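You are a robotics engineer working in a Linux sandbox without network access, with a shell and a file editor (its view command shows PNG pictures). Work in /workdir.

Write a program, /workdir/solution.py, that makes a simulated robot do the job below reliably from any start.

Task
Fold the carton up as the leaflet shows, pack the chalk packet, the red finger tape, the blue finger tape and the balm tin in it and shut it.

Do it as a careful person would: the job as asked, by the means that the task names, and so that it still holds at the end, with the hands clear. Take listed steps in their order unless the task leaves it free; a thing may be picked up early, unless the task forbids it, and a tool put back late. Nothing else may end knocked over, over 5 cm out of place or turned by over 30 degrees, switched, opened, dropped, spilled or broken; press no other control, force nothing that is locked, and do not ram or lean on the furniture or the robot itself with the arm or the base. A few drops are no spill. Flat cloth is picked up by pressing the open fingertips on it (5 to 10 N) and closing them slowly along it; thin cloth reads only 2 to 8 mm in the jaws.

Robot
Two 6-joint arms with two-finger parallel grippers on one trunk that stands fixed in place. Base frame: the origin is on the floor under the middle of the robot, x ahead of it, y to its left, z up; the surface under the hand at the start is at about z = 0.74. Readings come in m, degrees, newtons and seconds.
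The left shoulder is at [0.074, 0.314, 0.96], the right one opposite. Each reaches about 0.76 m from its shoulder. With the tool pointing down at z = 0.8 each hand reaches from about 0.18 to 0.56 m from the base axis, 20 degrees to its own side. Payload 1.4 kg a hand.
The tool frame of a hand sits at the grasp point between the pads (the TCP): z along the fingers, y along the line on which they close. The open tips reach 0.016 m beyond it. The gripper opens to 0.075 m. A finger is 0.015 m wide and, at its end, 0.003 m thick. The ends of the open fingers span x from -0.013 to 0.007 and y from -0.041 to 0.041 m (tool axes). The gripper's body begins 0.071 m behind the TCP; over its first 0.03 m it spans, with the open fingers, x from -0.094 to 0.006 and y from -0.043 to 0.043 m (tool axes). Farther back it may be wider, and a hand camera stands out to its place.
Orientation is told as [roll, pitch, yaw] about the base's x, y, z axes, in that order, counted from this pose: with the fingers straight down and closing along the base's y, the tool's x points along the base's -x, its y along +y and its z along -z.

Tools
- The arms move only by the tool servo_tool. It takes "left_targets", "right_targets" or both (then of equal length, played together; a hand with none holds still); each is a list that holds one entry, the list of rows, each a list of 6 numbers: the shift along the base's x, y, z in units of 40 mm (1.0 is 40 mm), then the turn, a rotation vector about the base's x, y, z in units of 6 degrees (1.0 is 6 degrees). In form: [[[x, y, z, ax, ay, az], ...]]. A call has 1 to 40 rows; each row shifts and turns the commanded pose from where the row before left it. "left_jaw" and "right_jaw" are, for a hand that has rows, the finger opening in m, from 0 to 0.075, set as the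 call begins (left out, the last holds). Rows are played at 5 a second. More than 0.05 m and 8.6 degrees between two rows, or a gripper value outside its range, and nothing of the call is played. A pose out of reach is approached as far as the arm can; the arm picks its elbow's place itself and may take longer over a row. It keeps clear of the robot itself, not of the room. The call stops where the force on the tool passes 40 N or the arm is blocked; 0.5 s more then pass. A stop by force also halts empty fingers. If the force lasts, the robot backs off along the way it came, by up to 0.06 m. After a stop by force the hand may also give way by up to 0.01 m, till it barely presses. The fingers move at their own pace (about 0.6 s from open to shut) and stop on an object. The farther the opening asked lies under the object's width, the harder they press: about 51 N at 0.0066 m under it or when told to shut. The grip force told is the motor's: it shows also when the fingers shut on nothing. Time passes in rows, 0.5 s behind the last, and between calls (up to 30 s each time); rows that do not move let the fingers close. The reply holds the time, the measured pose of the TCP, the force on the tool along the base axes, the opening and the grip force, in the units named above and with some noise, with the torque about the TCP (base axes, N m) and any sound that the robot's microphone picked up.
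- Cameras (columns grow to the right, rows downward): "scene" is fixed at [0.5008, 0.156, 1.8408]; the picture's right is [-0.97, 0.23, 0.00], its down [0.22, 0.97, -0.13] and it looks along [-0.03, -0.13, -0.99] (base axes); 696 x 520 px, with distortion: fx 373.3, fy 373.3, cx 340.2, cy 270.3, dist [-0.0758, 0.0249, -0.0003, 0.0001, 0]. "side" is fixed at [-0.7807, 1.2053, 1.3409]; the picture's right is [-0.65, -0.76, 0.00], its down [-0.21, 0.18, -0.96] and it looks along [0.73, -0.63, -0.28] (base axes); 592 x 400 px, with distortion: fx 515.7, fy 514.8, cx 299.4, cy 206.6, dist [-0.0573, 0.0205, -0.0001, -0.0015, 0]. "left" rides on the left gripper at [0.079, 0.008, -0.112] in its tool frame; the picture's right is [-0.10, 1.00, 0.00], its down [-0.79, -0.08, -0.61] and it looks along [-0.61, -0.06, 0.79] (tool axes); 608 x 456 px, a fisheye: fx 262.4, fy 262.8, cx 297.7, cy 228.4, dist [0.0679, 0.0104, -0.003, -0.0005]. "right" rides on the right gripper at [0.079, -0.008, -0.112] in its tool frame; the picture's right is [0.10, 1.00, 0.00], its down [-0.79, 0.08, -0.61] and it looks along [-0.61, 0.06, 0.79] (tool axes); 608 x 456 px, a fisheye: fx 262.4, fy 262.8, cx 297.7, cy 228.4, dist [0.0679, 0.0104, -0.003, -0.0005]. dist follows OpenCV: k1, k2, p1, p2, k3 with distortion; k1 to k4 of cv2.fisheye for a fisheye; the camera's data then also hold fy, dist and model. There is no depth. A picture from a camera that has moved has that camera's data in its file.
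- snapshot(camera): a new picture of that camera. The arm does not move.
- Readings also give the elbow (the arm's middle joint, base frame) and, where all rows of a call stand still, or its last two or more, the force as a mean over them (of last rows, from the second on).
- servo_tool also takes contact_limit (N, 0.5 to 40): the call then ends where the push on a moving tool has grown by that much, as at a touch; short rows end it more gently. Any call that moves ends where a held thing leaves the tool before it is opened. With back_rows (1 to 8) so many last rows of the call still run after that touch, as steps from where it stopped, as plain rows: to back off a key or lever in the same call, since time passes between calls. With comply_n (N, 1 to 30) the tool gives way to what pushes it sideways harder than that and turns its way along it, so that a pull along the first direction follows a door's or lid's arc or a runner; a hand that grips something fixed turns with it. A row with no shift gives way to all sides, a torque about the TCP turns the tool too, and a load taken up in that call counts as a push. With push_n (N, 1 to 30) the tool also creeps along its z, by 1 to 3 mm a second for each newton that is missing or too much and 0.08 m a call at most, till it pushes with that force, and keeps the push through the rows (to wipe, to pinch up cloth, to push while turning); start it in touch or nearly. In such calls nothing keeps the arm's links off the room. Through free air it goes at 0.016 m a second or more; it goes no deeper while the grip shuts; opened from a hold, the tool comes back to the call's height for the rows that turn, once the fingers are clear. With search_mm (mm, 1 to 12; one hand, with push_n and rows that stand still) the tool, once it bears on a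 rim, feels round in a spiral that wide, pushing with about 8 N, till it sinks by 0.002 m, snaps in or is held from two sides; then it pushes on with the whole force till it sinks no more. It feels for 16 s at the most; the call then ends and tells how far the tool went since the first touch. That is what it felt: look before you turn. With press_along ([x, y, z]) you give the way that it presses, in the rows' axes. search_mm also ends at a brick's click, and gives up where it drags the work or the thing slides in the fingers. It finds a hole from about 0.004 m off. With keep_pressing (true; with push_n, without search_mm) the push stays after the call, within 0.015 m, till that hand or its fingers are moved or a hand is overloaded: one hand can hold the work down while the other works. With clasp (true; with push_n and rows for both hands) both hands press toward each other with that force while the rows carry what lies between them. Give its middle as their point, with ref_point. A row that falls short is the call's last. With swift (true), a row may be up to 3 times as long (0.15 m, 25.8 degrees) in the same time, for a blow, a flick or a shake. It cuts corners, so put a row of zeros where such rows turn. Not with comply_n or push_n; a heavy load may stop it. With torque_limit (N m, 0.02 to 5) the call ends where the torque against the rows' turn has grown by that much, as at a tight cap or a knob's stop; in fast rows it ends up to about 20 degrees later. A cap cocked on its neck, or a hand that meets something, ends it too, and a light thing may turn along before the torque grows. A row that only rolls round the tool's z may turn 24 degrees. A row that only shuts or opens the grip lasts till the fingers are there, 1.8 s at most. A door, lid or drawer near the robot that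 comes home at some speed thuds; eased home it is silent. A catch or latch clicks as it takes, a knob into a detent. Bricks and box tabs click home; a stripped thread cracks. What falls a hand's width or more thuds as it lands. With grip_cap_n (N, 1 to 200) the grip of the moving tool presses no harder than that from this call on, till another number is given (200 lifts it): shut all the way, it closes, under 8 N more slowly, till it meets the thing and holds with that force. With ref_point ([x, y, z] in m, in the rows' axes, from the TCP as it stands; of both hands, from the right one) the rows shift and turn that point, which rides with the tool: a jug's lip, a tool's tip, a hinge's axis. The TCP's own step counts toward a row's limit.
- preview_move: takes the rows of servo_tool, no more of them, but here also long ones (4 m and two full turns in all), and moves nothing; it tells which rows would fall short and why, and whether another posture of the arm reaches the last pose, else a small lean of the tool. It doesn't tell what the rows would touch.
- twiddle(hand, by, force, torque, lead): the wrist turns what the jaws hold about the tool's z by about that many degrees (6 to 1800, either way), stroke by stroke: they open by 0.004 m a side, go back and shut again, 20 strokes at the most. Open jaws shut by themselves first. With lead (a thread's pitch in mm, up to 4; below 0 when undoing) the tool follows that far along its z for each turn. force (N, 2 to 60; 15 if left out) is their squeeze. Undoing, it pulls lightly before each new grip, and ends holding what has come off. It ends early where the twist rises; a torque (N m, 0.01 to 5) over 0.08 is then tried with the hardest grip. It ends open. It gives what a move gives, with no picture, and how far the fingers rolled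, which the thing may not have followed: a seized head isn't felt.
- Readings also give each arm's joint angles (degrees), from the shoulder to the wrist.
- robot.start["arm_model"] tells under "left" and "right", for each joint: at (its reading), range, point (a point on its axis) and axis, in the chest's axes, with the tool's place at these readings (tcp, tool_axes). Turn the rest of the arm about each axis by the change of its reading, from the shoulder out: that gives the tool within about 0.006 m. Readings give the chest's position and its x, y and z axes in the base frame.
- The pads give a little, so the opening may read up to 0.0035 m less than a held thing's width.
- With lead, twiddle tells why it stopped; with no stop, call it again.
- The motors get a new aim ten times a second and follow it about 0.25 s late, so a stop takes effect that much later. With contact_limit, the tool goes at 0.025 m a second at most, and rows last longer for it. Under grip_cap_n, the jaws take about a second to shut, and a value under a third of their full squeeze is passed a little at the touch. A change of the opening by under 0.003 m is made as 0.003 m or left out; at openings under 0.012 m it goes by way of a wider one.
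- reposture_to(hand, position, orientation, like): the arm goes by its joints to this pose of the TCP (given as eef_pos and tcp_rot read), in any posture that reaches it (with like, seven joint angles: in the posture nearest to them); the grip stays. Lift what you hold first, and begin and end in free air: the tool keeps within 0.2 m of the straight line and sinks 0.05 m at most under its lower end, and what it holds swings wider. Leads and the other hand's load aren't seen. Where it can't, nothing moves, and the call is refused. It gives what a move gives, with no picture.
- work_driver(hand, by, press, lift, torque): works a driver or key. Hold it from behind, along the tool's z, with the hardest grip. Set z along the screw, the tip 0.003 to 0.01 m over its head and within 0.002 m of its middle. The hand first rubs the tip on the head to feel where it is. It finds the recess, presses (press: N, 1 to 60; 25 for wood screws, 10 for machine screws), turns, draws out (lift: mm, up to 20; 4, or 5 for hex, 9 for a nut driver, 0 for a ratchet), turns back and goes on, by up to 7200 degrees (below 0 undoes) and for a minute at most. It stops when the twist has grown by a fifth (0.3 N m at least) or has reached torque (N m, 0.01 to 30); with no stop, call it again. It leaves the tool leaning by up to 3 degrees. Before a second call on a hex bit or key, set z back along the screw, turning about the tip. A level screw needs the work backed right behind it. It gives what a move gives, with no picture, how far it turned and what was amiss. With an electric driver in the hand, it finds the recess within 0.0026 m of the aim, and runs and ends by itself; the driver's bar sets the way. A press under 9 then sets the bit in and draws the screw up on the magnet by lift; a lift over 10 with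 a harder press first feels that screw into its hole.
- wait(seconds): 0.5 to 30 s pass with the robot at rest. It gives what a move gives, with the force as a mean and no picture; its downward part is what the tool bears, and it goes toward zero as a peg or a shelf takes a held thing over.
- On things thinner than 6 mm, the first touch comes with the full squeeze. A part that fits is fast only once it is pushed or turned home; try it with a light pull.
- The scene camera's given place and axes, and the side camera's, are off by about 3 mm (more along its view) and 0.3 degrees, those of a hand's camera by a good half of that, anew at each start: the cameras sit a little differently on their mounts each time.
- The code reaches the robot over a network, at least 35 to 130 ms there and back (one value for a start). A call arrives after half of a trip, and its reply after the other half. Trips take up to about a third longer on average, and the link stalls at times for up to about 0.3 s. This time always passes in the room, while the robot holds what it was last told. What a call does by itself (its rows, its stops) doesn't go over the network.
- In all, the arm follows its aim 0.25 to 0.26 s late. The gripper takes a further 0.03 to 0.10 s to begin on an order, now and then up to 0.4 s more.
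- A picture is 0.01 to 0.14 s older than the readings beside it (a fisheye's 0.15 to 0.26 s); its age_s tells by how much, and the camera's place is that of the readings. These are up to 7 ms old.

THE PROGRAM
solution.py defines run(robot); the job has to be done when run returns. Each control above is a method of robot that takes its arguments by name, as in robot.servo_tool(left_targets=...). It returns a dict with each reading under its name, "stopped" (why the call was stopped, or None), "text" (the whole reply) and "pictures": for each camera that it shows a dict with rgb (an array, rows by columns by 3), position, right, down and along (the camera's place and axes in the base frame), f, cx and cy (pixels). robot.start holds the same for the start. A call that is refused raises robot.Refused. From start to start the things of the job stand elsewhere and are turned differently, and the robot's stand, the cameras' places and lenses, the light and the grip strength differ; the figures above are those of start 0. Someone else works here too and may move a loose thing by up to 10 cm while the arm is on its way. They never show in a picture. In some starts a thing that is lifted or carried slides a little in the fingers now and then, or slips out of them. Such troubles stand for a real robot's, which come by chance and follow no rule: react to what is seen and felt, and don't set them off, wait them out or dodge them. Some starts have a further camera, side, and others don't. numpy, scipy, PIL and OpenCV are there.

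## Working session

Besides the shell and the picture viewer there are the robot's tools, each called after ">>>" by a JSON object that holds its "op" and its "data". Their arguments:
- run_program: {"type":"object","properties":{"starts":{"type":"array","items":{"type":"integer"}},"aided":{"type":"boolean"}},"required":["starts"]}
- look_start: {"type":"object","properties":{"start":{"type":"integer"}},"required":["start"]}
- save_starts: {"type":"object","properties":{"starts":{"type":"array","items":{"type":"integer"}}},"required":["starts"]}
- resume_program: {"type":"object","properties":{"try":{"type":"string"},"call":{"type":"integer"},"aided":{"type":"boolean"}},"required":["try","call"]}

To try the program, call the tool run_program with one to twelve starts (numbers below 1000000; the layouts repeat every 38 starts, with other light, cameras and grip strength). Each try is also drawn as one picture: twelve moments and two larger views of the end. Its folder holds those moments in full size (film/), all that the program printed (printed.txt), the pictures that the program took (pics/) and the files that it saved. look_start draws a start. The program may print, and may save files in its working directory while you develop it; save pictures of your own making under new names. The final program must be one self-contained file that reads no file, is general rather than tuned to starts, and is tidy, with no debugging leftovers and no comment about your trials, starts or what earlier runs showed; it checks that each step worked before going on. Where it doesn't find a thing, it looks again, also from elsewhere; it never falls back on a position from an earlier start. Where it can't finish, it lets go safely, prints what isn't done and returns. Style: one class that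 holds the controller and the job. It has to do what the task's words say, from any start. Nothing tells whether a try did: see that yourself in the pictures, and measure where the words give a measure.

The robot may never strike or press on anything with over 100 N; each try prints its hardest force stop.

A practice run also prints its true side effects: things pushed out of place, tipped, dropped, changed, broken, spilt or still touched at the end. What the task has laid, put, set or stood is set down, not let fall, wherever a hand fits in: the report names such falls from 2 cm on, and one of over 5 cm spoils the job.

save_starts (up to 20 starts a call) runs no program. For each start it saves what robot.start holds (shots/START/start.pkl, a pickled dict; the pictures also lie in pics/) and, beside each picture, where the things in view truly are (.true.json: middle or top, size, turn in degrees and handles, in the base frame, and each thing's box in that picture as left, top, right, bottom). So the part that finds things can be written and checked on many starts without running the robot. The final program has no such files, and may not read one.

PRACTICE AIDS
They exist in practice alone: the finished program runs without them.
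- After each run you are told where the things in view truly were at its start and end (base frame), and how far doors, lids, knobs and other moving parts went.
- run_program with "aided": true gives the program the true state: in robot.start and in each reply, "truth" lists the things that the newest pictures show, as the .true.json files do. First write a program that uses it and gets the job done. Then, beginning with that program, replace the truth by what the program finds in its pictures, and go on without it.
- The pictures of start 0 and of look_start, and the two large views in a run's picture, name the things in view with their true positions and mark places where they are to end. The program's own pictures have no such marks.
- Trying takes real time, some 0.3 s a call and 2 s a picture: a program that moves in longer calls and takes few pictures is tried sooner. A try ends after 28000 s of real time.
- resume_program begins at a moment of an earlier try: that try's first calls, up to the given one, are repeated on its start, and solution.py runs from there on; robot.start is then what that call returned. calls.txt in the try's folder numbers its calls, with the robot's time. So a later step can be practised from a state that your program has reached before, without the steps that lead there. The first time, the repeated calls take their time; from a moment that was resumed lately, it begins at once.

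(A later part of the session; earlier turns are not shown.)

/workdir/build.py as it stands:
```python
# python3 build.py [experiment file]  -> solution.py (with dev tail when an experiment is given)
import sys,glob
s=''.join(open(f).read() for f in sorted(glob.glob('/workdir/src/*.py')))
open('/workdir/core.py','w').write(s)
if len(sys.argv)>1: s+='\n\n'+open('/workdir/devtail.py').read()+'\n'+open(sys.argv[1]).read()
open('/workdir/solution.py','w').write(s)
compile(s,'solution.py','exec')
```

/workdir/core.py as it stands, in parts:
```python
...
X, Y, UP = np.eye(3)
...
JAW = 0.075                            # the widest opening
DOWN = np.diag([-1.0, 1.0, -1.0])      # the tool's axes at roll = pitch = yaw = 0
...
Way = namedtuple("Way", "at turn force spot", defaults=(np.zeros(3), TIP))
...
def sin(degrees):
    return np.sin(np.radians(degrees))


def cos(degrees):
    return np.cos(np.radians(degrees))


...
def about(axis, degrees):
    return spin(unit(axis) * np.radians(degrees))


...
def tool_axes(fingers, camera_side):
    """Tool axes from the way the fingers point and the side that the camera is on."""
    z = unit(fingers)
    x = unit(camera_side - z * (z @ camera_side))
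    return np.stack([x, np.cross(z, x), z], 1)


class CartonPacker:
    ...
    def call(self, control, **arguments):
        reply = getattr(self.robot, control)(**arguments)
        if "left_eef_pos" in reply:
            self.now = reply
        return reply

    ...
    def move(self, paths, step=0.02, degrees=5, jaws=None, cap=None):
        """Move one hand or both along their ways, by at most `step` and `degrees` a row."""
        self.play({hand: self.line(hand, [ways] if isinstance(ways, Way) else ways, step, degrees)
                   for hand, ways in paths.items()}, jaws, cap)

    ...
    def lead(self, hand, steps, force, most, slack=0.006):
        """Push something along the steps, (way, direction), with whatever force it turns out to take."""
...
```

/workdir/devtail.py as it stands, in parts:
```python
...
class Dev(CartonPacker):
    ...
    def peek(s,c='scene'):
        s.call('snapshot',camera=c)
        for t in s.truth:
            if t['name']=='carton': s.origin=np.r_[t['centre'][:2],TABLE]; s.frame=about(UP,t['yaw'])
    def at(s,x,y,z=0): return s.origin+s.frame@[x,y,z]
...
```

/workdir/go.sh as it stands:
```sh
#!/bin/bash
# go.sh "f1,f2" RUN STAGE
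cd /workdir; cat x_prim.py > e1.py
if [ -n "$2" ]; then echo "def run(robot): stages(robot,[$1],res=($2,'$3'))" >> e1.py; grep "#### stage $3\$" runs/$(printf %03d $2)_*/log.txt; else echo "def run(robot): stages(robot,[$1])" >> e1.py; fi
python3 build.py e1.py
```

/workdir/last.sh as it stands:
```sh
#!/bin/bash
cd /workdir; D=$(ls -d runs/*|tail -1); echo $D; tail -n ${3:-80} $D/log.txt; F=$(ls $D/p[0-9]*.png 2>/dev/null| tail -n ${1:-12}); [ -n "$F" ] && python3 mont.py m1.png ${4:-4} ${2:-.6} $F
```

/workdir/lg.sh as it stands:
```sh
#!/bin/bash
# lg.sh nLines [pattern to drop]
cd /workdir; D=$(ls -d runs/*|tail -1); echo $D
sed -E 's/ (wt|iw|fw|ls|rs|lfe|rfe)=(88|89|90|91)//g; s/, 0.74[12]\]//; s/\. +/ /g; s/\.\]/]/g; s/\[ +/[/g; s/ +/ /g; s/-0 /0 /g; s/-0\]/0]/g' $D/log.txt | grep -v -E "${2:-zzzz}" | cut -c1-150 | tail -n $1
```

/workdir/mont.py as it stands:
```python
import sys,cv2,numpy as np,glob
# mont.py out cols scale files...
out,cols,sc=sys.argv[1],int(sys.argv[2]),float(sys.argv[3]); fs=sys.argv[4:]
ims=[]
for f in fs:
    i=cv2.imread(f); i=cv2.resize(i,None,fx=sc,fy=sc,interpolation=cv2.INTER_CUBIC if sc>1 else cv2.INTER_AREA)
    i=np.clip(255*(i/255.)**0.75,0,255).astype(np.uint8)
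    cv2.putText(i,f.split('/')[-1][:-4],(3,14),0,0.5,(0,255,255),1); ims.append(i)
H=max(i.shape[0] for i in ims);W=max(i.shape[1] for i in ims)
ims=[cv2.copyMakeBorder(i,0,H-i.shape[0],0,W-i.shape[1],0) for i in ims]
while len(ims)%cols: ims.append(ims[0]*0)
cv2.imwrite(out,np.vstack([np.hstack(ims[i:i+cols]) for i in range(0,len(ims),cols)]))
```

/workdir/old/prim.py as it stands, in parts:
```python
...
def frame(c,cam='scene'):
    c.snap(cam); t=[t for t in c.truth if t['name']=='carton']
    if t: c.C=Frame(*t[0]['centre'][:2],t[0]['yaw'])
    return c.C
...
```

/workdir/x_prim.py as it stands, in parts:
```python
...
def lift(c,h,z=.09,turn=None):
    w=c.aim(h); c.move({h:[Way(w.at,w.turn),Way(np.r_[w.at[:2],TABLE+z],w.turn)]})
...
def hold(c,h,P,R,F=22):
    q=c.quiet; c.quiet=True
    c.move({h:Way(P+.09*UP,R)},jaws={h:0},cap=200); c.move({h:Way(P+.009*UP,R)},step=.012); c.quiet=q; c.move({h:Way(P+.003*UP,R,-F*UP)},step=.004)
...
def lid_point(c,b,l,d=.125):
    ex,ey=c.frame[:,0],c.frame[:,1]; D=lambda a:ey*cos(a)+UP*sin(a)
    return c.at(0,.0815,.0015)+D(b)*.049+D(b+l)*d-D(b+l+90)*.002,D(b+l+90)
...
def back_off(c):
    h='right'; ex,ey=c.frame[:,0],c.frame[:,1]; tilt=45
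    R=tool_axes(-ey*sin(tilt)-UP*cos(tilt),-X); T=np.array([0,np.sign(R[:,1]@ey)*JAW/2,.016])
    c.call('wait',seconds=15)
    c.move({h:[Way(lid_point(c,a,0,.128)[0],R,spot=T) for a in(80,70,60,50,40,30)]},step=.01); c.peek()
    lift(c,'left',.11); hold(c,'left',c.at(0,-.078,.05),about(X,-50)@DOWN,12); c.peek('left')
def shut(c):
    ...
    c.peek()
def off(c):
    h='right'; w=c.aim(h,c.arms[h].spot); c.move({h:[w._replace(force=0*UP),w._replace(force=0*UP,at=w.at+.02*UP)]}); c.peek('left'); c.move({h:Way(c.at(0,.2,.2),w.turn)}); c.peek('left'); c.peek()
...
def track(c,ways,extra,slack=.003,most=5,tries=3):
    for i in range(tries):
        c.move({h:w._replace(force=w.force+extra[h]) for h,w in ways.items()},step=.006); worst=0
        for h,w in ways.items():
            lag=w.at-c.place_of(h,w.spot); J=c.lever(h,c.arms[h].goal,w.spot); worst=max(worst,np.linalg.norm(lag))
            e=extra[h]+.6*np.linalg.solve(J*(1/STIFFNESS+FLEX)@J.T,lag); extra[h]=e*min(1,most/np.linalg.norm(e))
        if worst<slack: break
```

>>> {"op": "resume_program", "data": {"try": "runs/058_start23", "call": 735, "aided": true}}

```text
start 23: the program ran to its end; ended at 986 s after 130 calls; force stops 0; side effects: none; picture: runs/060_start23/film.png
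truly, at the start (base frame, m): carton middle [0.348, 0.058, 0.741], turned -174.0 degrees; chalk packet middle [0.317, 0.348, 0.752], turned -179.0 degrees; carton inside top [0.348, 0.057, 0.743], turned -174.0 degrees; finger tape middle [0.357, 0.425, 0.75], turned -7.0 degrees; finger tape middle [0.62, -0.343, 0.75], turned 4.0 degrees; balm tin middle [0.534, -0.228, 0.75], turned 34.0 degrees; carton inner wall middle [0.332, 0.219, 0.741], turned to -0.0 degrees (shut 90.0, open 0.0); carton wall top middle [0.335, 0.192, 0.741], turned to -0.0 degrees (shut 90.0, open 0.0); carton front wall middle [0.338, 0.164, 0.741], turned to -0.0 degrees (shut 90.0, open 0.0); carton left front ear middle [0.458, 0.177, 0.741], turned to -0.0 degrees (shut 90.0, open 0.0); carton right back ear middle [0.238, -0.059, 0.741], turned to 0.0 degrees (shut 90.0, open 0.0); carton right front ear middle [0.217, 0.153, 0.741], turned to -0.0 degrees (shut 90.0, open 0.0); carton right lid wing middle [0.259, -0.162, 0.741], turned to 0.0 degrees (shut 90.0, open 0.0); carton back wall middle [0.359, -0.047, 0.741], turned to -0.0 degrees (shut 90.0, open 0.0); carton right side middle [0.228, 0.046, 0.741], turned to 0.0 degrees (shut 90.0, open 0.0); carton lid middle [0.369, -0.148, 0.741], turned to 0.0 degrees (shut 90.0, open 0.0)
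truly, at the end (base frame, m): carton middle [0.383, 0.062, 0.741], turned -178.0 degrees; chalk packet middle [0.317, 0.348, 0.752], turned -179.0 degrees; carton inside top [0.383, 0.06, 0.743], turned -178.0 degrees; finger tape middle [0.357, 0.425, 0.75], turned -7.0 degrees; finger tape middle [0.62, -0.343, 0.75], turned 4.0 degrees; balm tin middle [0.534, -0.228, 0.75], turned 34.0 degrees; carton wall top middle [0.38, 0.14, 0.791], turned to 88.9 degrees (shut 90.0, open 0.0); carton front wall middle [0.38, 0.143, 0.766], turned to 89.4 degrees (shut 90.0, open 0.0); carton lid flap middle [0.385, 0.004, 0.943], turned to 21.9 degrees (shut 90.0, open 0.0); carton lid middle [0.386, -0.029, 0.854], turned to 53.6 degrees (shut 90.0, open 0.0); carton left lid wing middle [0.475, -0.007, 0.852], turned to 96.9 degrees (shut 90.0, open 0.0); carton right lid wing middle [0.294, -0.013, 0.852], turned to 90.5 degrees (shut 90.0, open 0.0); carton left side middle [0.479, 0.065, 0.766], turned to 90.1 degrees (shut 90.0, open 0.0); carton right side middle [0.287, 0.058, 0.766], turned to 91.5 degrees (shut 90.0, open 0.0); carton back wall middle [0.386, -0.035, 0.761], turned to 52.1 degrees (shut 90.0, open 0.0); carton left back ear middle [0.455, -0.015, 0.766], turned to 87.5 degrees (shut 90.0, open 0.0)
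truly, parts that move: carton inner wall turns from 90 (shut) to 0 (open) degrees: -0 at the start, -0 to 90.3 on the way, 90.3 at the end; carton wall top turns from 90 (shut) to 0 (open) degrees: -0 at the start, -0 to 88.9 on the way, 88.9 at the end; carton front wall turns from 90 (shut) to 0 (open) degrees: -0 at the start, -0 to 90.5 on the way, 89.4 at the end; carton left front ear turns from 90 (shut) to 0 (open) degrees: -0 at the start, -0 to -0 on the way, -0 at the end; carton right back ear turns from 90 (shut) to 0 (open) degrees: 0 at the start, 0 to 94.6 on the way, 90.6 at the end; carton right front ear turns from 90 (shut) to 0 (open) degrees: -0 at the start, -0 to 89.6 on the way, 89.6 at the end; carton right lid wing turns from 90 (shut) to 0 (open) degrees: 0 at the start, 0 to 90.5 on the way, 90.5 at the end; carton back wall turns from 90 (shut) to 0 (open) degrees: -0 at the start, -0 to 90.7 on the way, 52.1 at the end
```

```bash
cd /workdir && ./lg.sh 300 | sed 's/llw=97//; s/rlw=9.//; s/rs=92//; s/ w 0.0 g.*//; s/dr \[[^]]*\]//' | grep -B2 -E " left |scene|EXC|SOUND" | grep -v '^--' | tail -n 62; ./last.sh 20 .45 0 5
```

```text
741 l [385 92 848] err [0.9 2.1 -2.1]  F [0 0 0]
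747 l [377 158 789] err [-4 0.5 -4 ]  F [-1 0 -12]
748 left lf=58    bw=42 rbe=95 ([0.384, 0.08, -178.0, 0)
754 r [390 -22 913] err [2 1.2 -0.9]  F [0 0 1] w 74.9 g 0.2
756 r [387 7 913] err [0.2 -0.6 -1.8]  F [0 0 0] w 74.9 g 0.5
757 left lf=58 l=6    bw=89 rbe=95 ([0.384, 0.08, -178.0, 0)
759 r [386 14 912] err [-0.4 0.2 -2.7]  F [0 1 1]
760 left lf=58 l=8    bw=90 lbe=90 ([0.384, 0.08, -178.0, 0)
768 r [385 67 840] err [0.6 -4.1 -3.2]  F [0 2 0]
770 r [385 75 833] err [0.9 -2.1 -2 ]  F [0 1 -1]
771 left l=61 lf=58  bw=91  lbe=92 rbe=94 ([0.384, 0.08, 0.743], -178.0, 1)
773 l [376 194 842] err [-4.1 -1.2 -3.1]  F [0 1 1]
774 left l=60 lf=58  bw=91  lbe=91 rbe=94 ([0.384, 0.086, -178.0, 0)
776 r [385 82 828] err [1.4 0.8 1.6]  F [0 0 0]
778 l [377 167 836] err [-3.7 0.8 -3.1]  F [0 0 0]
779 left l=65 lf=59  bw=90  lbe=91 rbe=94 ([0.384, 0.086, -178.0, 0)
785 l [379 162 831] err [-2.3 -0.7 -3.5]  F [0 1 1]
785 r [386 83 826] err [2.5 2.4 0 ]  F [-1 -2 1]
786 left l=66 lf=66  bw=90  lbe=90 rbe=94 ([0.384, 0.086, -178.0, 0)
788 l [381 160 830] err [0.2 0.9 0.4]  F [0 -2 -1]
788 r [386 83 825] err [2.3 1.8 -0.9]  F [-1 -1 3]
789 left l=66 lf=67  bw=90  lbe=90 rbe=94 ([0.385, 0.084, -178.0, 0)
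795 l [381 151 826] err [-0.3 -3.7 0.1]  F [-1 2 1]
795 r [385 89 832] err [0.6 7.8 6.5]  F [-1 -3 2]
796 left lf=67 l=68   bw=90  lbe=90 ([0.384, 0.073, -178.0, 0)
802 l [381 149 824] err [-0.5 -2.4 2.4]  F [-1 1 -1]
802 r [385 89 833] err [0.6 7.7 8.2]  F [0 -2 1]
803 left lf=67 l=68   bw=90  lbe=90 ([0.384, 0.071, -178.0, 0)
809 l [381 147 818] err [-0.8 -2 -0.1]  F [-1 0 0]
809 r [386 89 830] err [1.9 6.4 7 ]  F [0 -1 1]
810 left lf=67 l=70   bw=90  lbe=90 ([0.384, 0.067, -178.0, 0)
816 l [379 147 810] err [-2.6 -2.3 0.8]  F [0 0 0]
816 r [385 89 824] err [1.4 5 5.4]  F [0 -1 0]
817 left lf=66 l=73   bw=90  lbe=90 ([0.384, 0.066, -178.0, 0)
823 l [382 148 802] err [0.5 -1.8 0.5]  F [-1 0 0]
823 r [385 90 819] err [1.6 4.3 4.8]  F [0 0 -1]
824 left lf=65 l=76   bw=90  lbe=90 ([0.384, 0.065, -178.0, 0)
830 l [380 150 796] err [-1.5 -1.4 -0.3]  F [0 0 0]
830 r [385 90 815] err [1.4 3.4 3.5]  F [0 0 0]
831 left lf=64 l=79   bw=90  lbe=90 ([0.384, 0.064, -178.0, 0)
833 l [382 165 800] err [0.9 -0.4 -0.4]  F [0 0 0]
833 r [386 90 805] err [2.5 3.5 -6.1]  F [0 -1 -2]
834 left l=84 lf=52   bw=90  lbe=90 ([0.384, 0.064, -178.0, 0)
836 l [382 221 819] err [3.2 1 -1.1]  F [0 0 0]
838 r [386 90 802] err [2.6 3 -2.8]  F [0 -1 -2]
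839 left l=85 lf=42   bw=90  lbe=90 ([0.384, 0.064, -178.0, 0)
841 r [386 90 800] err [2.1 2.1 1.1]  F [0 0 -3]
842 left l=86 lf=34   bw=91  lbe=90 ([0.384, 0.064, -178.0, 0)
848 r [386 91 799] err [2.2 2.2 6.7]  F [0 0 -7]
850 r [386 91 799] err [2 2.3 6.1]  F [0 0 -8]
851 left l=87 lf=20   bw=91  lbe=90 ([0.384, 0.064, -178.0, 0)
853 r [386 91 798] err [2 2.6 5.2]  F [0 2 -10]
854 left l=88 lf=6   bw=90  lbe=90 ([0.384, 0.064, -178.0, 0)
856 r [385 92 799] err [1.6 3.6 6.8]  F [0 3 -21]
857 left l=88 lf=1   bw=91  lbe=92 ([0.384, 0.064, -178.0, 0)
858 scene l=88 lf=1  bw=91  rbe=94 ([0.384, 0.064, -178.0, 0)
858 #### stage off
860 r [386 91 814] err [2.1 2.3 1.4]  F [0 0 0]
861 left l=81 lf=22  bw=89  rbe=94 ([0.384, 0.065, -178.0, 0)
863 r [391 -134 940] err [-0.2 0.4 0.4]  F [0 -1 1]
864 left lf=22 l=54    bw=52 lbe=88 ([0.383, 0.062, -178.0, 0)
865 scene lf=22 l=54    bw=52 lbe=88 ([0.383, 0.062, -178.0, 0)
runs/060_start23
```

View /workdir/m1.png

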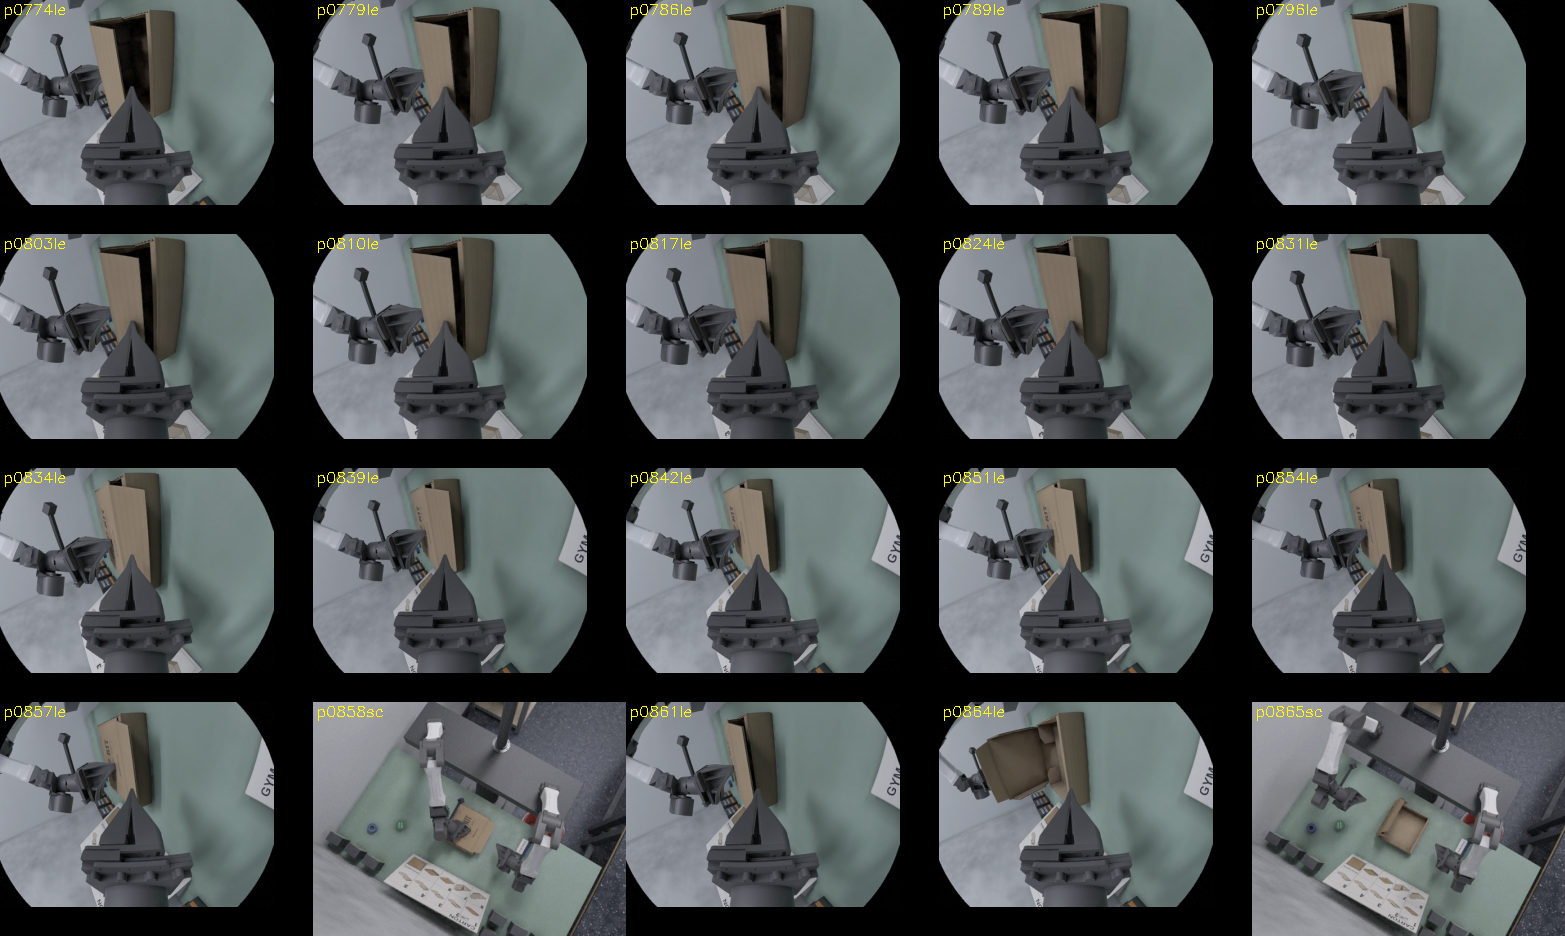

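```bash
cd /workdir; python3 - <<'E'
s=open('x_prim.py').read()
a=s.index("    lift(c,'left',.11); hold(c,'left',c.at(0,-.078,.05)"); b=s.index("def off(c)")
new='''    g='left'; G=tool_axes(-UP,ey); lift(c,g,.11); c.move({h:Way(c.at(0,.38,.10),R,spot=T)})
    c.move({g:Way(c.at(0,-.11,.09),G)},jaws={g:JAW}); c.move({g:[Way(c.at(0,-.10,.025),G),Way(c.at(0,-.088+.06,.025),G),Way(c.at(0,-.06,.025),G),Way(c.at(0,-.06,.09),G)]},step=.008); c.peek()
    hold(c,g,c.at(-.055,-.079,.05),about(X,-55)@DOWN,20); c.peek('left')
def shut(c):
    h='right'; ex,ey=c.frame[:,0],c.frame[:,1]; F=1.5; D=lambda a:ey*cos(a)+UP*sin(a)
    Rt=lambda t:tool_axes(-ey*sin(t)-UP*cos(t),-X); T=np.array([0,np.sign(Rt(0)[:,1]@ey)*JAW/2,.016]); look=lambda k='left':c.call('snapshot',camera=k)
    def S(b,l,d,t):
        p,n=lid_point(c,b,l,d); return Way(p+ex*.025,Rt(t),spot=T),n
    w=S(30,0,.128,45)[0]; c.move({h:w._replace(at=w.at+ey*.05)}); c.move({h:w})
    F=c.lead(h,[S(b,5,.125,45) for b in(50,65,80,90)],F,5); look()
    F=c.lead(h,[S(90,*k) for k in((20,.122,38),(35,.118,28),(48,.114,15),(58,.11,4),(64,.108,2))],F,4); look()
    f0=58; s=.026; extra={h:np.zeros(3)}; T2=T*[1,-1,1]
    for l,f,gap in((64,f0,.008),(64,f0,0),(64,75,0),(65,90,0),(67,102,0),(71,104,0),(75,103,0),(78,101,0)):
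        Hl=c.at(.025,.0815,.0505); n=D(180+l+f); p=Hl+D(90+l)*.153+D(90+l+f)*s-n*(.0015+gap)
        t=np.degrees(np.arcsin(((p-Hl)@D(180+l)+.0025)/JAW)); R=Rt(90-l-t); q=p+R@(T-T2)
        Ff=n*.19*np.radians(f-f0)/s; m=D(180+l); Fr=m*(.24-np.cross(p-Hl,Ff)@ex)/(np.cross(q-Hl,m)@ex)
        k=.5; track(c,{h:Way(p+k*(q-p),R,Ff+Fr,T2+k*(T-T2))},extra); look()
    c.move({h:Way(q-ey*.003,R,m*7,T)},step=.004); look()
    c.move({h:Way(q-ey*.006,Rt(15),m*7,T)},degrees=3); look()
    F=7
    for l in(82,86,90): F=c.lead(h,[S(90,l,.095,20)],F,14); look()
    w,n=S(90,90,.095,20)
    for F in(10,20): c.move({h:w._replace(force=n*F-ey*F*.2)}); look()
    c.call('wait',seconds=20); look(); lift(c,'left',.09); c.peek()
'''
s=s[:a]+new+s[b:]
open('x_prim.py','w').write(s)
E
./go.sh "back_off,shut,off" 58 back_off
```

```text
735 #### stage back_off
```

>>> {"op": "resume_program", "data": {"try": "runs/058_start23", "call": 735, "aided": true}}

```text
start 23: the program ran to its end; ended at 921 s after 11 calls; force stops 0; side effects: none; picture: runs/061_start23/film.png
truly, at the start (base frame, m): carton middle [0.348, 0.058, 0.741], turned -174.0 degrees; chalk packet middle [0.317, 0.348, 0.752], turned -179.0 degrees; carton inside top [0.348, 0.057, 0.743], turned -174.0 degrees; finger tape middle [0.357, 0.425, 0.75], turned -7.0 degrees; finger tape middle [0.62, -0.343, 0.75], turned 4.0 degrees; balm tin middle [0.534, -0.228, 0.75], turned 34.0 degrees; carton inner wall middle [0.332, 0.219, 0.741], turned to -0.0 degrees (shut 90.0, open 0.0); carton wall top middle [0.335, 0.192, 0.741], turned to -0.0 degrees (shut 90.0, open 0.0); carton front wall middle [0.338, 0.164, 0.741], turned to -0.0 degrees (shut 90.0, open 0.0); carton left front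 ear middle [0.458, 0.177, 0.741], turned to -0.0 degrees (shut 90.0, open 0.0); carton right back ear middle [0.238, -0.059, 0.741], turned to 0.0 degrees (shut 90.0, open 0.0); carton right front ear middle [0.217, 0.153, 0.741], turned to -0.0 degrees (shut 90.0, open 0.0); carton right lid wing middle [0.259, -0.162, 0.741], turned to 0.0 degrees (shut 90.0, open 0.0); carton back wall middle [0.359, -0.047, 0.741], turned to -0.0 degrees (shut 90.0, open 0.0); carton right side middle [0.228, 0.046, 0.741], turned to 0.0 degrees (shut 90.0, open 0.0); carton lid middle [0.369, -0.148, 0.741], turned to 0.0 degrees (shut 90.0, open 0.0)
truly, at the end (base frame, m): carton middle [0.384, 0.079, 0.741], turned -178.0 degrees; chalk packet middle [0.317, 0.348, 0.752], turned -179.0 degrees; carton inside top [0.384, 0.078, 0.743], turned -178.0 degrees; finger tape middle [0.357, 0.425, 0.75], turned -7.0 degrees; finger tape middle [0.62, -0.343, 0.75], turned 4.0 degrees; balm tin middle [0.534, -0.228, 0.75], turned 34.0 degrees; carton wall top middle [0.381, 0.158, 0.791], turned to 88.9 degrees (shut 90.0, open 0.0); carton front wall middle [0.381, 0.161, 0.766], turned to 89.4 degrees (shut 90.0, open 0.0); carton inner wall middle [0.382, 0.154, 0.767], turned to 90.3 degrees (shut 90.0, open 0.0); carton right front ear middle [0.315, 0.156, 0.765], turned to 89.6 degrees (shut 90.0, open 0.0); carton lid flap middle [0.391, -0.166, 0.88], turned to 55.6 degrees (shut 90.0, open 0.0); carton right side middle [0.288, 0.076, 0.766], turned to 91.5 degrees (shut 90.0, open 0.0); carton left side middle [0.48, 0.082, 0.766], turned to 90.1 degrees (shut 90.0, open 0.0); carton lid middle [0.389, -0.104, 0.815], turned to -1.2 degrees (shut 90.0, open 0.0);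 carton left lid wing middle [0.479, -0.093, 0.832], turned to 97.0 degrees (shut 90.0, open 0.0); carton right back ear middle [0.318, 0.001, 0.765], turned to 94.5 degrees (shut 90.0, open 0.0)
truly, parts that move: carton inner wall turns from 90 (shut) to 0 (open) degrees: -0 at the start, -0 to 90.3 on the way, 90.3 at the end; carton wall top turns from 90 (shut) to 0 (open) degrees: -0 at the start, -0 to 88.9 on the way, 88.9 at the end; carton front wall turns from 90 (shut) to 0 (open) degrees: -0 at the start, -0 to 89.4 on the way, 89.4 at the end; carton left front ear turns from 90 (shut) to 0 (open) degrees: -0 at the start, -0 to -0 on the way, -0 at the end; carton right back ear turns from 90 (shut) to 0 (open) degrees: 0 at the start, 0 to 94.6 on the way, 94.5 at the end; carton right front ear turns from 90 (shut) to 0 (open) degrees: -0 at the start, -0 to 89.6 on the way, 89.6 at the end; carton right lid wing turns from 90 (shut) to 0 (open) degrees: 0 at the start, 0 to 90.5 on the way, 90.5 at the end; carton back wall turns from 90 (shut) to 0 (open) degrees: -0 at the start, -0 to 89.9 on the way, 36.6 at the end
```

```bash
cd /workdir && cat > lg2.sh <<'E'
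./lg.sh 400 | sed -E 's/(llw|rlw|rs|lbe|rbe)=(8[6-9]|9[0-7]) ?//g; s/ w [0-9.]+ g.*//; s/dr \[[^]]*\] //' | grep -B1 -E " left | right |scene|EXC|SOUND|STOP|SHORT|####" | grep -v '^--' | tail -n $1
E
chmod +x lg2.sh; ./lg2.sh 50; ./last.sh 20 .45 0 5
```

```text
runs/061_start23
735 #### stage back_off
738 r [390 -157 825] err [-2.1 -1.2 -3.4] F [0 0 1]
739 scene lf=58 ([0.384, 0.08, -178.0, 0)
745 l [375 192 828] err [-4.8 1.9 -2.5] F [0 0 1]
745 EXC [('stages', 373), ('back_off', 635), ('move', 244), ('line', 237)] Fault('the left hand cannot reach [0.383 0.108 0.765]')
746 scene lf=56 l=-1 ([0.384, 0.079, -178.0, 0)
runs/061_start23
```

```bash
cd /workdir && python3 - <<'E'
s=open('x_prim.py').read()
s=s.replace("g='left'; G=tool_axes(-UP,ey); lift(c,g,.11); c.move({h:","g='left'; G=HL; lift(c,g,.11); c.move({h:").replace("c.move({g:Way(c.at(0,-.11,.09),G)},jaws={g:JAW})","c.move({g:Way(c.at(0,-.11,.09),G)})").replace("Way(c.at(0,-.088+.06,.025),G)","Way(c.at(0,-.084+.055,.025),G)")
open('x_prim.py','w').write(s)
E
./go.sh "back_off,shut,off" 58 back_off
```

```text
735 #### stage back_off
```

>>> {"op": "resume_program", "data": {"try": "runs/058_start23", "call": 735, "aided": true}}

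```text
start 23: the program ran to its end; ended at 975 s after 85 calls; force stops 0; side effects: kit box front is still touched; kit box flap is still touched; picture: runs/062_start23/film.png
truly, at the start (base frame, m): carton middle [0.348, 0.058, 0.741], turned -174.0 degrees; chalk packet middle [0.317, 0.348, 0.752], turned -179.0 degrees; carton inside top [0.348, 0.057, 0.743], turned -174.0 degrees; finger tape middle [0.357, 0.425, 0.75], turned -7.0 degrees; finger tape middle [0.62, -0.343, 0.75], turned 4.0 degrees; balm tin middle [0.534, -0.228, 0.75], turned 34.0 degrees; carton inner wall middle [0.332, 0.219, 0.741], turned to -0.0 degrees (shut 90.0, open 0.0); carton wall top middle [0.335, 0.192, 0.741], turned to -0.0 degrees (shut 90.0, open 0.0); carton front wall middle [0.338, 0.164, 0.741], turned to -0.0 degrees (shut 90.0, open 0.0); carton left front ear middle [0.458, 0.177, 0.741], turned to -0.0 degrees (shut 90.0, open 0.0); carton right back ear middle [0.238, -0.059, 0.741], turned to 0.0 degrees (shut 90.0, open 0.0); carton right front ear middle [0.217, 0.153, 0.741], turned to -0.0 degrees (shut 90.0, open 0.0); carton right lid wing middle [0.259, -0.162, 0.741], turned to 0.0 degrees (shut 90.0, open 0.0); carton back wall middle [0.359, -0.047, 0.741], turned to -0.0 degrees (shut 90.0, open 0.0); carton right side middle [0.228, 0.046, 0.741], turned to 0.0 degrees (shut 90.0, open 0.0); carton lid middle [0.369, -0.148, 0.741], turned to 0.0 degrees (shut 90.0, open 0.0)
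truly, at the end (base frame, m): carton middle [0.386, 0.031, 0.741], turned 179.0 degrees; chalk packet middle [0.317, 0.348, 0.752], turned -179.0 degrees; carton inside top [0.386, 0.029, 0.743], turned 179.0 degrees; finger tape middle [0.357, 0.425, 0.75], turned -7.0 degrees; finger tape middle [0.62, -0.343, 0.75], turned 4.0 degrees; balm tin middle [0.534, -0.228, 0.75], turned 34.0 degrees; carton lid flap middle [0.387, 0.098, 0.809], turned to 91.7 degrees (shut 90.0, open 0.0); carton wall top middle [0.387, 0.109, 0.791], turned to 88.9 degrees (shut 90.0, open 0.0); carton lid middle [0.386, 0.02, 0.809], turned to 79.7 degrees (shut 90.0, open 0.0); carton front wall middle [0.387, 0.113, 0.766], turned to 89.4 degrees (shut 90.0, open 0.0); carton inner wall middle [0.387, 0.105, 0.767], turned to 90.3 degrees (shut 90.0, open 0.0); carton right lid wing middle [0.294, 0.029, 0.792], turned to 90.5 degrees (shut 90.0, open 0.0); carton right side middle [0.29, 0.032, 0.766], turned to 91.5 degrees (shut 90.0, open 0.0); carton left lid wing middle [0.476, 0.026, 0.792], turned to 96.0 degrees (shut 90.0, open 0.0); carton left side middle [0.482, 0.029, 0.766], turned to 90.1 degrees (shut 90.0, open 0.0); carton back wall middle [0.384, -0.053, 0.766], turned to 86.0 degrees (shut 90.0, open 0.0)
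truly, parts that move: carton inner wall turns from 90 (shut) to 0 (open) degrees: -0 at the start, -0 to 90.3 on the way, 90.3 at the end; carton wall top turns from 90 (shut) to 0 (open) degrees: -0 at the start, -0 to 88.9 on the way, 88.9 at the end; carton front wall turns from 90 (shut) to 0 (open) degrees: -0 at the start, -0 to 89.4 on the way, 89.4 at the end; carton left front ear turns from 90 (shut) to 0 (open) degrees: -0 at the start, -0 to -0 on the way, -0 at the end; carton right back ear turns from 90 (shut) to 0 (open) degrees: 0 at the start, 0 to 94.6 on the way, 89.4 at the end; carton right front ear turns from 90 (shut) to 0 (open) degrees: -0 at the start, -0 to 89.6 on the way, 89.6 at the end; carton right lid wing turns from 90 (shut) to 0 (open) degrees: 0 at the start, 0 to 90.5 on the way, 90.5 at the end; carton back wall turns from 90 (shut) to 0 (open) degrees: -0 at the start, -0 to 90.5 on the way, 86 at the end
```

```bash
cd /workdir && ./lg2.sh 50; ./last.sh 20 .45 0 5
```

```text
runs/062_start23
735 #### stage back_off
738 r [389 -157 825] err [-3 -1.2 -3.2] F [0 0 1]
739 scene lf=58 ([0.384, 0.08, -178.0, 0)
747 l [381 141 828] err [-1 0.8 -2.1] F [0 0 1]
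748 scene lf=56 l=-2 ([0.387, 0.032, 180.0, 0)
754 l [437 112 790] err [-4.9 0.6 -2.7] F [-1 0 -21]
755 left lf=56 l=-2 bw=36 ([0.387, 0.032, 180.0, 0)
755 #### stage shut
767 r [362 -40 914] err [-0.1 0.3 -1 ] F [0 0 0]
768 left lf=59 l=6 bw=89 ([0.386, 0.033, 0.753], 179.0, 8)
778 r [362 51 845] err [0.3 4.4 5.4] F [0 0 -2]
779 left lf=59 l=62 bw=90 ([0.386, 0.032, 0.753], 179.0, 8)
785 r [360 78 843] err [-1.6 -0.1 -1.3] F [1 0 0]
786 left lf=59 l=65 bw=90 ([0.386, 0.032, 0.751], 179.0, 7)
792 r [365 78 842] err [2.7 4.6 2.1] F [0 0 -1]
793 left lf=59 l=64 bw=90 ([0.386, 0.031, 0.75], 179.0, 6)
799 r [364 63 835] err [1.8 -5.3 -1.2] F [0 0 -1]
800 left lf=66 l=73 bw=85 ([0.386, 0.031, 179.0, 0)
806 r [364 62 830] err [2.4 -1.9 -0.1] F [-1 -2 -2]
807 left lf=77 l=74 bw=85 ([0.386, 0.031, 179.0, 0)
811 r [364 60 824] err [2.4 -0.4 -0.2] F [-1 -3 -3]
812 left lf=91 l=75 bw=85 ([0.386, 0.031, 179.0, 0)
818 r [365 63 813] err [2.7 1.6 -3.1] F [-2 -4 -1]
819 left lf=92 l=80 bw=86 ([0.386, 0.031, 179.0, 0)
819 EXC [('stages', 373), ('shut', 650), ('track', 665), ('move', 244), ('line', 237)] Fault('the right hand cannot reach [0.362 0.063 0.809]')
820 scene lf=92 l=80 bw=86 ([0.386, 0.031, 179.0, 0)
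runs/062_start23
```

View /workdir/m1.png

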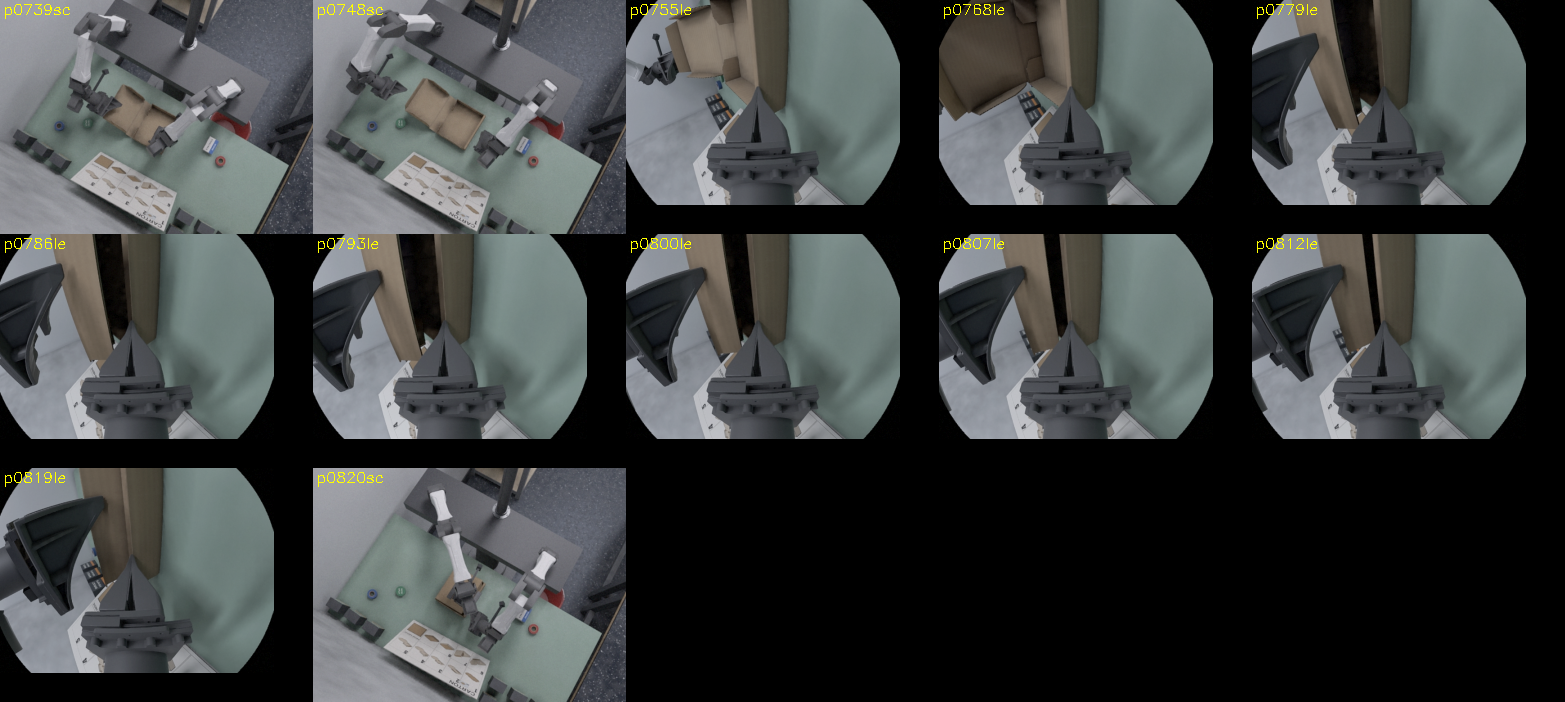

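```bash
cd /workdir && sed -i 's/(67,102,0),(71,104,0),(75,103,0),(78,101,0))/(67,102,0),(71,104,0))/' x_prim.py && ./go.sh "shut,off" 62 shut
```

```text
755 #### stage shut
```

>>> {"op": "resume_program", "data": {"try": "runs/062_start23", "call": 755, "aided": true}}

```text
start 23: the program ran to its end; ended at 1018 s after 101 calls; force stops 0; side effects: kit box flap is still touched; picture: runs/063_start23/film.png
truly, at the start (base frame, m): carton middle [0.348, 0.058, 0.741], turned -174.0 degrees; chalk packet middle [0.317, 0.348, 0.752], turned -179.0 degrees; carton inside top [0.348, 0.057, 0.743], turned -174.0 degrees; finger tape middle [0.357, 0.425, 0.75], turned -7.0 degrees; finger tape middle [0.62, -0.343, 0.75], turned 4.0 degrees; balm tin middle [0.534, -0.228, 0.75], turned 34.0 degrees; carton inner wall middle [0.332, 0.219, 0.741], turned to -0.0 degrees (shut 90.0, open 0.0); carton wall top middle [0.335, 0.192, 0.741], turned to -0.0 degrees (shut 90.0, open 0.0); carton front wall middle [0.338, 0.164, 0.741], turned to -0.0 degrees (shut 90.0, open 0.0); carton left front ear middle [0.458, 0.177, 0.741], turned to -0.0 degrees (shut 90.0, open 0.0); carton right back ear middle [0.238, -0.059, 0.741], turned to 0.0 degrees (shut 90.0, open 0.0); carton right front ear middle [0.217, 0.153, 0.741], turned to -0.0 degrees (shut 90.0, open 0.0); carton right lid wing middle [0.259, -0.162, 0.741], turned to 0.0 degrees (shut 90.0, open 0.0); carton back wall middle [0.359, -0.047, 0.741], turned to -0.0 degrees (shut 90.0, open 0.0); carton right side middle [0.228, 0.046, 0.741], turned to 0.0 degrees (shut 90.0, open 0.0); carton lid middle [0.369, -0.148, 0.741], turned to 0.0 degrees (shut 90.0, open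 0.0)
truly, at the end (base frame, m): carton middle [0.386, 0.028, 0.741], turned 179.0 degrees; chalk packet middle [0.317, 0.348, 0.752], turned -179.0 degrees; carton inside top [0.386, 0.027, 0.743], turned 179.0 degrees; finger tape middle [0.357, 0.425, 0.75], turned -7.0 degrees; finger tape middle [0.62, -0.343, 0.75], turned 4.0 degrees; balm tin middle [0.534, -0.228, 0.75], turned 34.0 degrees; carton lid flap middle [0.387, 0.098, 0.843], turned to 59.0 degrees (shut 90.0, open 0.0); carton wall top middle [0.387, 0.107, 0.79], turned to 90.7 degrees (shut 90.0, open 0.0); carton front wall middle [0.387, 0.11, 0.766], turned to 89.4 degrees (shut 90.0, open 0.0); carton lid middle [0.385, 0.012, 0.822], turned to 70.8 degrees (shut 90.0, open 0.0); carton left side middle [0.482, 0.027, 0.766], turned to 90.1 degrees (shut 90.0, open 0.0); carton right lid wing middle [0.294, 0.024, 0.806], turned to 90.5 degrees (shut 90.0, open 0.0); carton right side middle [0.29, 0.03, 0.766], turned to 91.5 degrees (shut 90.0, open 0.0); carton back wall middle [0.384, -0.056, 0.766], turned to 84.6 degrees (shut 90.0, open 0.0); carton right back ear middle [0.316, -0.049, 0.765], turned to 90.1 degrees (shut 90.0, open 0.0); leaflet middle [0.704, 0.117, 0.873], turned -87.0 degrees
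truly, parts that move: carton inner wall turns from 90 (shut) to 0 (open) degrees: -0 at the start, -0 to 90.3 on the way, 88.5 at the end; carton wall top turns from 90 (shut) to 0 (open) degrees: -0 at the start, -0 to 90.7 on the way, 90.7 at the end; carton front wall turns from 90 (shut) to 0 (open) degrees: -0 at the start, -0 to 89.4 on the way, 89.4 at the end; carton left front ear turns from 90 (shut) to 0 (open) degrees: -0 at the start, -0 to -0 on the way, -0 at the end; carton right back ear turns from 90 (shut) to 0 (open) degrees: 0 at the start, 0 to 94.6 on the way, 90.1 at the end; carton right front ear turns from 90 (shut) to 0 (open) degrees: -0 at the start, -0 to 89.6 on the way, 89.6 at the end; carton right lid wing turns from 90 (shut) to 0 (open) degrees: 0 at the start, 0 to 90.5 on the way, 90.5 at the end; carton back wall turns from 90 (shut) to 0 (open) degrees: -0 at the start, -0 to 90.5 on the way, 84.6 at the end
```

```bash
cd /workdir && ./lg2.sh 30; ./last.sh 10 .45 0 5
```

```text
806 r [365 63 829] err [2.5 -1.4 -1.3] F [-1 -2 -1]
807 left lf=77 l=74 bw=85 ([0.386, 0.031, 179.0, 0)
813 r [365 60 823] err [3 -0.2 -1.8] F [-2 -4 -1]
814 left lf=92 l=76 bw=85 ([0.386, 0.031, 179.0, 0)
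816 r [364 61 816] err [2.5 -0.1 0 ] F [-2 -4 -2]
817 left lf=93 l=78 bw=86 ([0.386, 0.031, 179.0, 0)
819 r [361 27 812] err [-1.4 -0.2 -6.1] F [1 3 -5]
820 left lf=89 l=79 bw=86 ([0.386, 0.031, 179.0, 0)
822 r [361 27 813] err [-1 -3.3 -5.4] F [0 2 -5]
823 left l=79 lf=89 bw=86 ([0.386, 0.031, 179.0, 0)
831 r [362 29 816] err [0 -15.7 10.4] F [0 5 -19]
832 left l=79 lf=89 bw=86 ([0.386, 0.031, 179.0, 0)
834 r [362 29 815] err [-0.1 -16.2 16.3] F [0 4 -22]
835 left l=79 lf=89 bw=86 ([0.386, 0.031, 179.0, 0)
837 r [363 29 816] err [0.6 -16 23.5] F [0 4 -24]
838 left l=79 lf=89 bw=86 ([0.386, 0.031, 179.0, 0)
840 r [361 28 815] err [-0.7 -17.4 22.1] F [0 6 -20]
841 left l=79 lf=89 bw=86 ([0.386, 0.031, 179.0, 0)
843 r [360 31 812] err [-1.8 -14.8 19.4] F [0 7 -29]
844 left l=74 lf=95 bw=90 ([0.386, 0.031, 179.0, 0)
846 left l=74 lf=95 bw=90 ([0.386, 0.031, 179.0, 0)
848 l [441 111 829] err [-1.4 0.4 -0.7] F [-1 -1 -2]
849 scene l=74 lf=95 bw=90 ([0.386, 0.031, 179.0, 0)
849 #### stage off
851 r [364 45 821] err [2.5 -0.1 8.9] F [0 1 -3]
852 left lf=61 l=74 bw=87 ([0.387, 0.044, 178.0, 0)
854 r [379 -155 940] err [-1.3 0.8 0.4] F [0 -1 1]
855 left lf=59 l=71 bw=85 ([0.386, 0.028, 179.0, 0)
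856 scene lf=59 l=71 bw=85 ([0.386, 0.028, 179.0, 0)
856 #### stage end
runs/063_start23
```

View /workdir/m1.png

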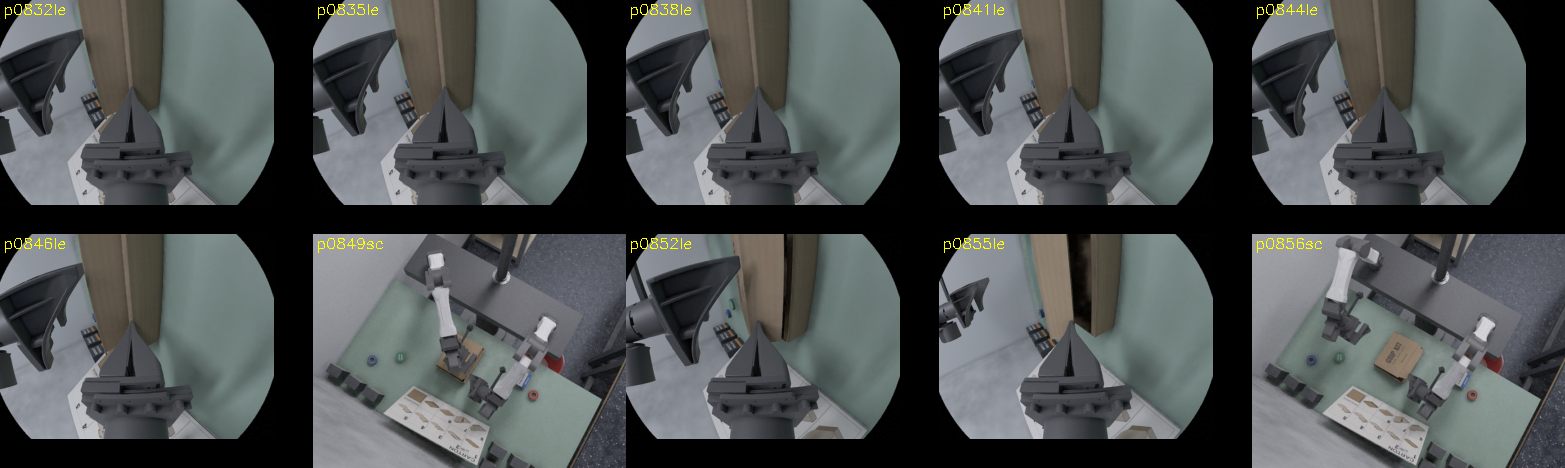

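```bash
cd /workdir && python3 - <<'E'
s=open('x_prim.py').read()
s=s.replace("(65,90,0),(67,102,0),(71,104,0))","(64,90,0),(64,104,0),(66,112,0),(70,110,0),(74,106,0))")
s=s.replace("Rt=lambda t:tool_axes(-ey*sin(t)-UP*cos(t),-X); T=np.array([0,np.sign(Rt(0)[:,1]@ey)*JAW/2,.016]); look","Rt=lambda t:about(ex,-t)@about(ey,15)@tool_axes(-UP,ex); T=np.array([0,np.sign(Rt(0)[:,1]@ey)*JAW/2,.016]); look")
open('x_prim.py','w').write(s)
import numpy as np
from core import *
F=about(UP,180); ex,ey=F[:,0],F[:,1]; print((about(ex,-30)@about(ey,15)@tool_axes(-UP,ex)).round(2))
E
./go.sh "shut,off" 62 shut
```

```text
[[-0.97  0.    0.26]
 [ 0.13  0.87  0.48]
 [-0.22  0.5  -0.84]]
755 #### stage shut
```

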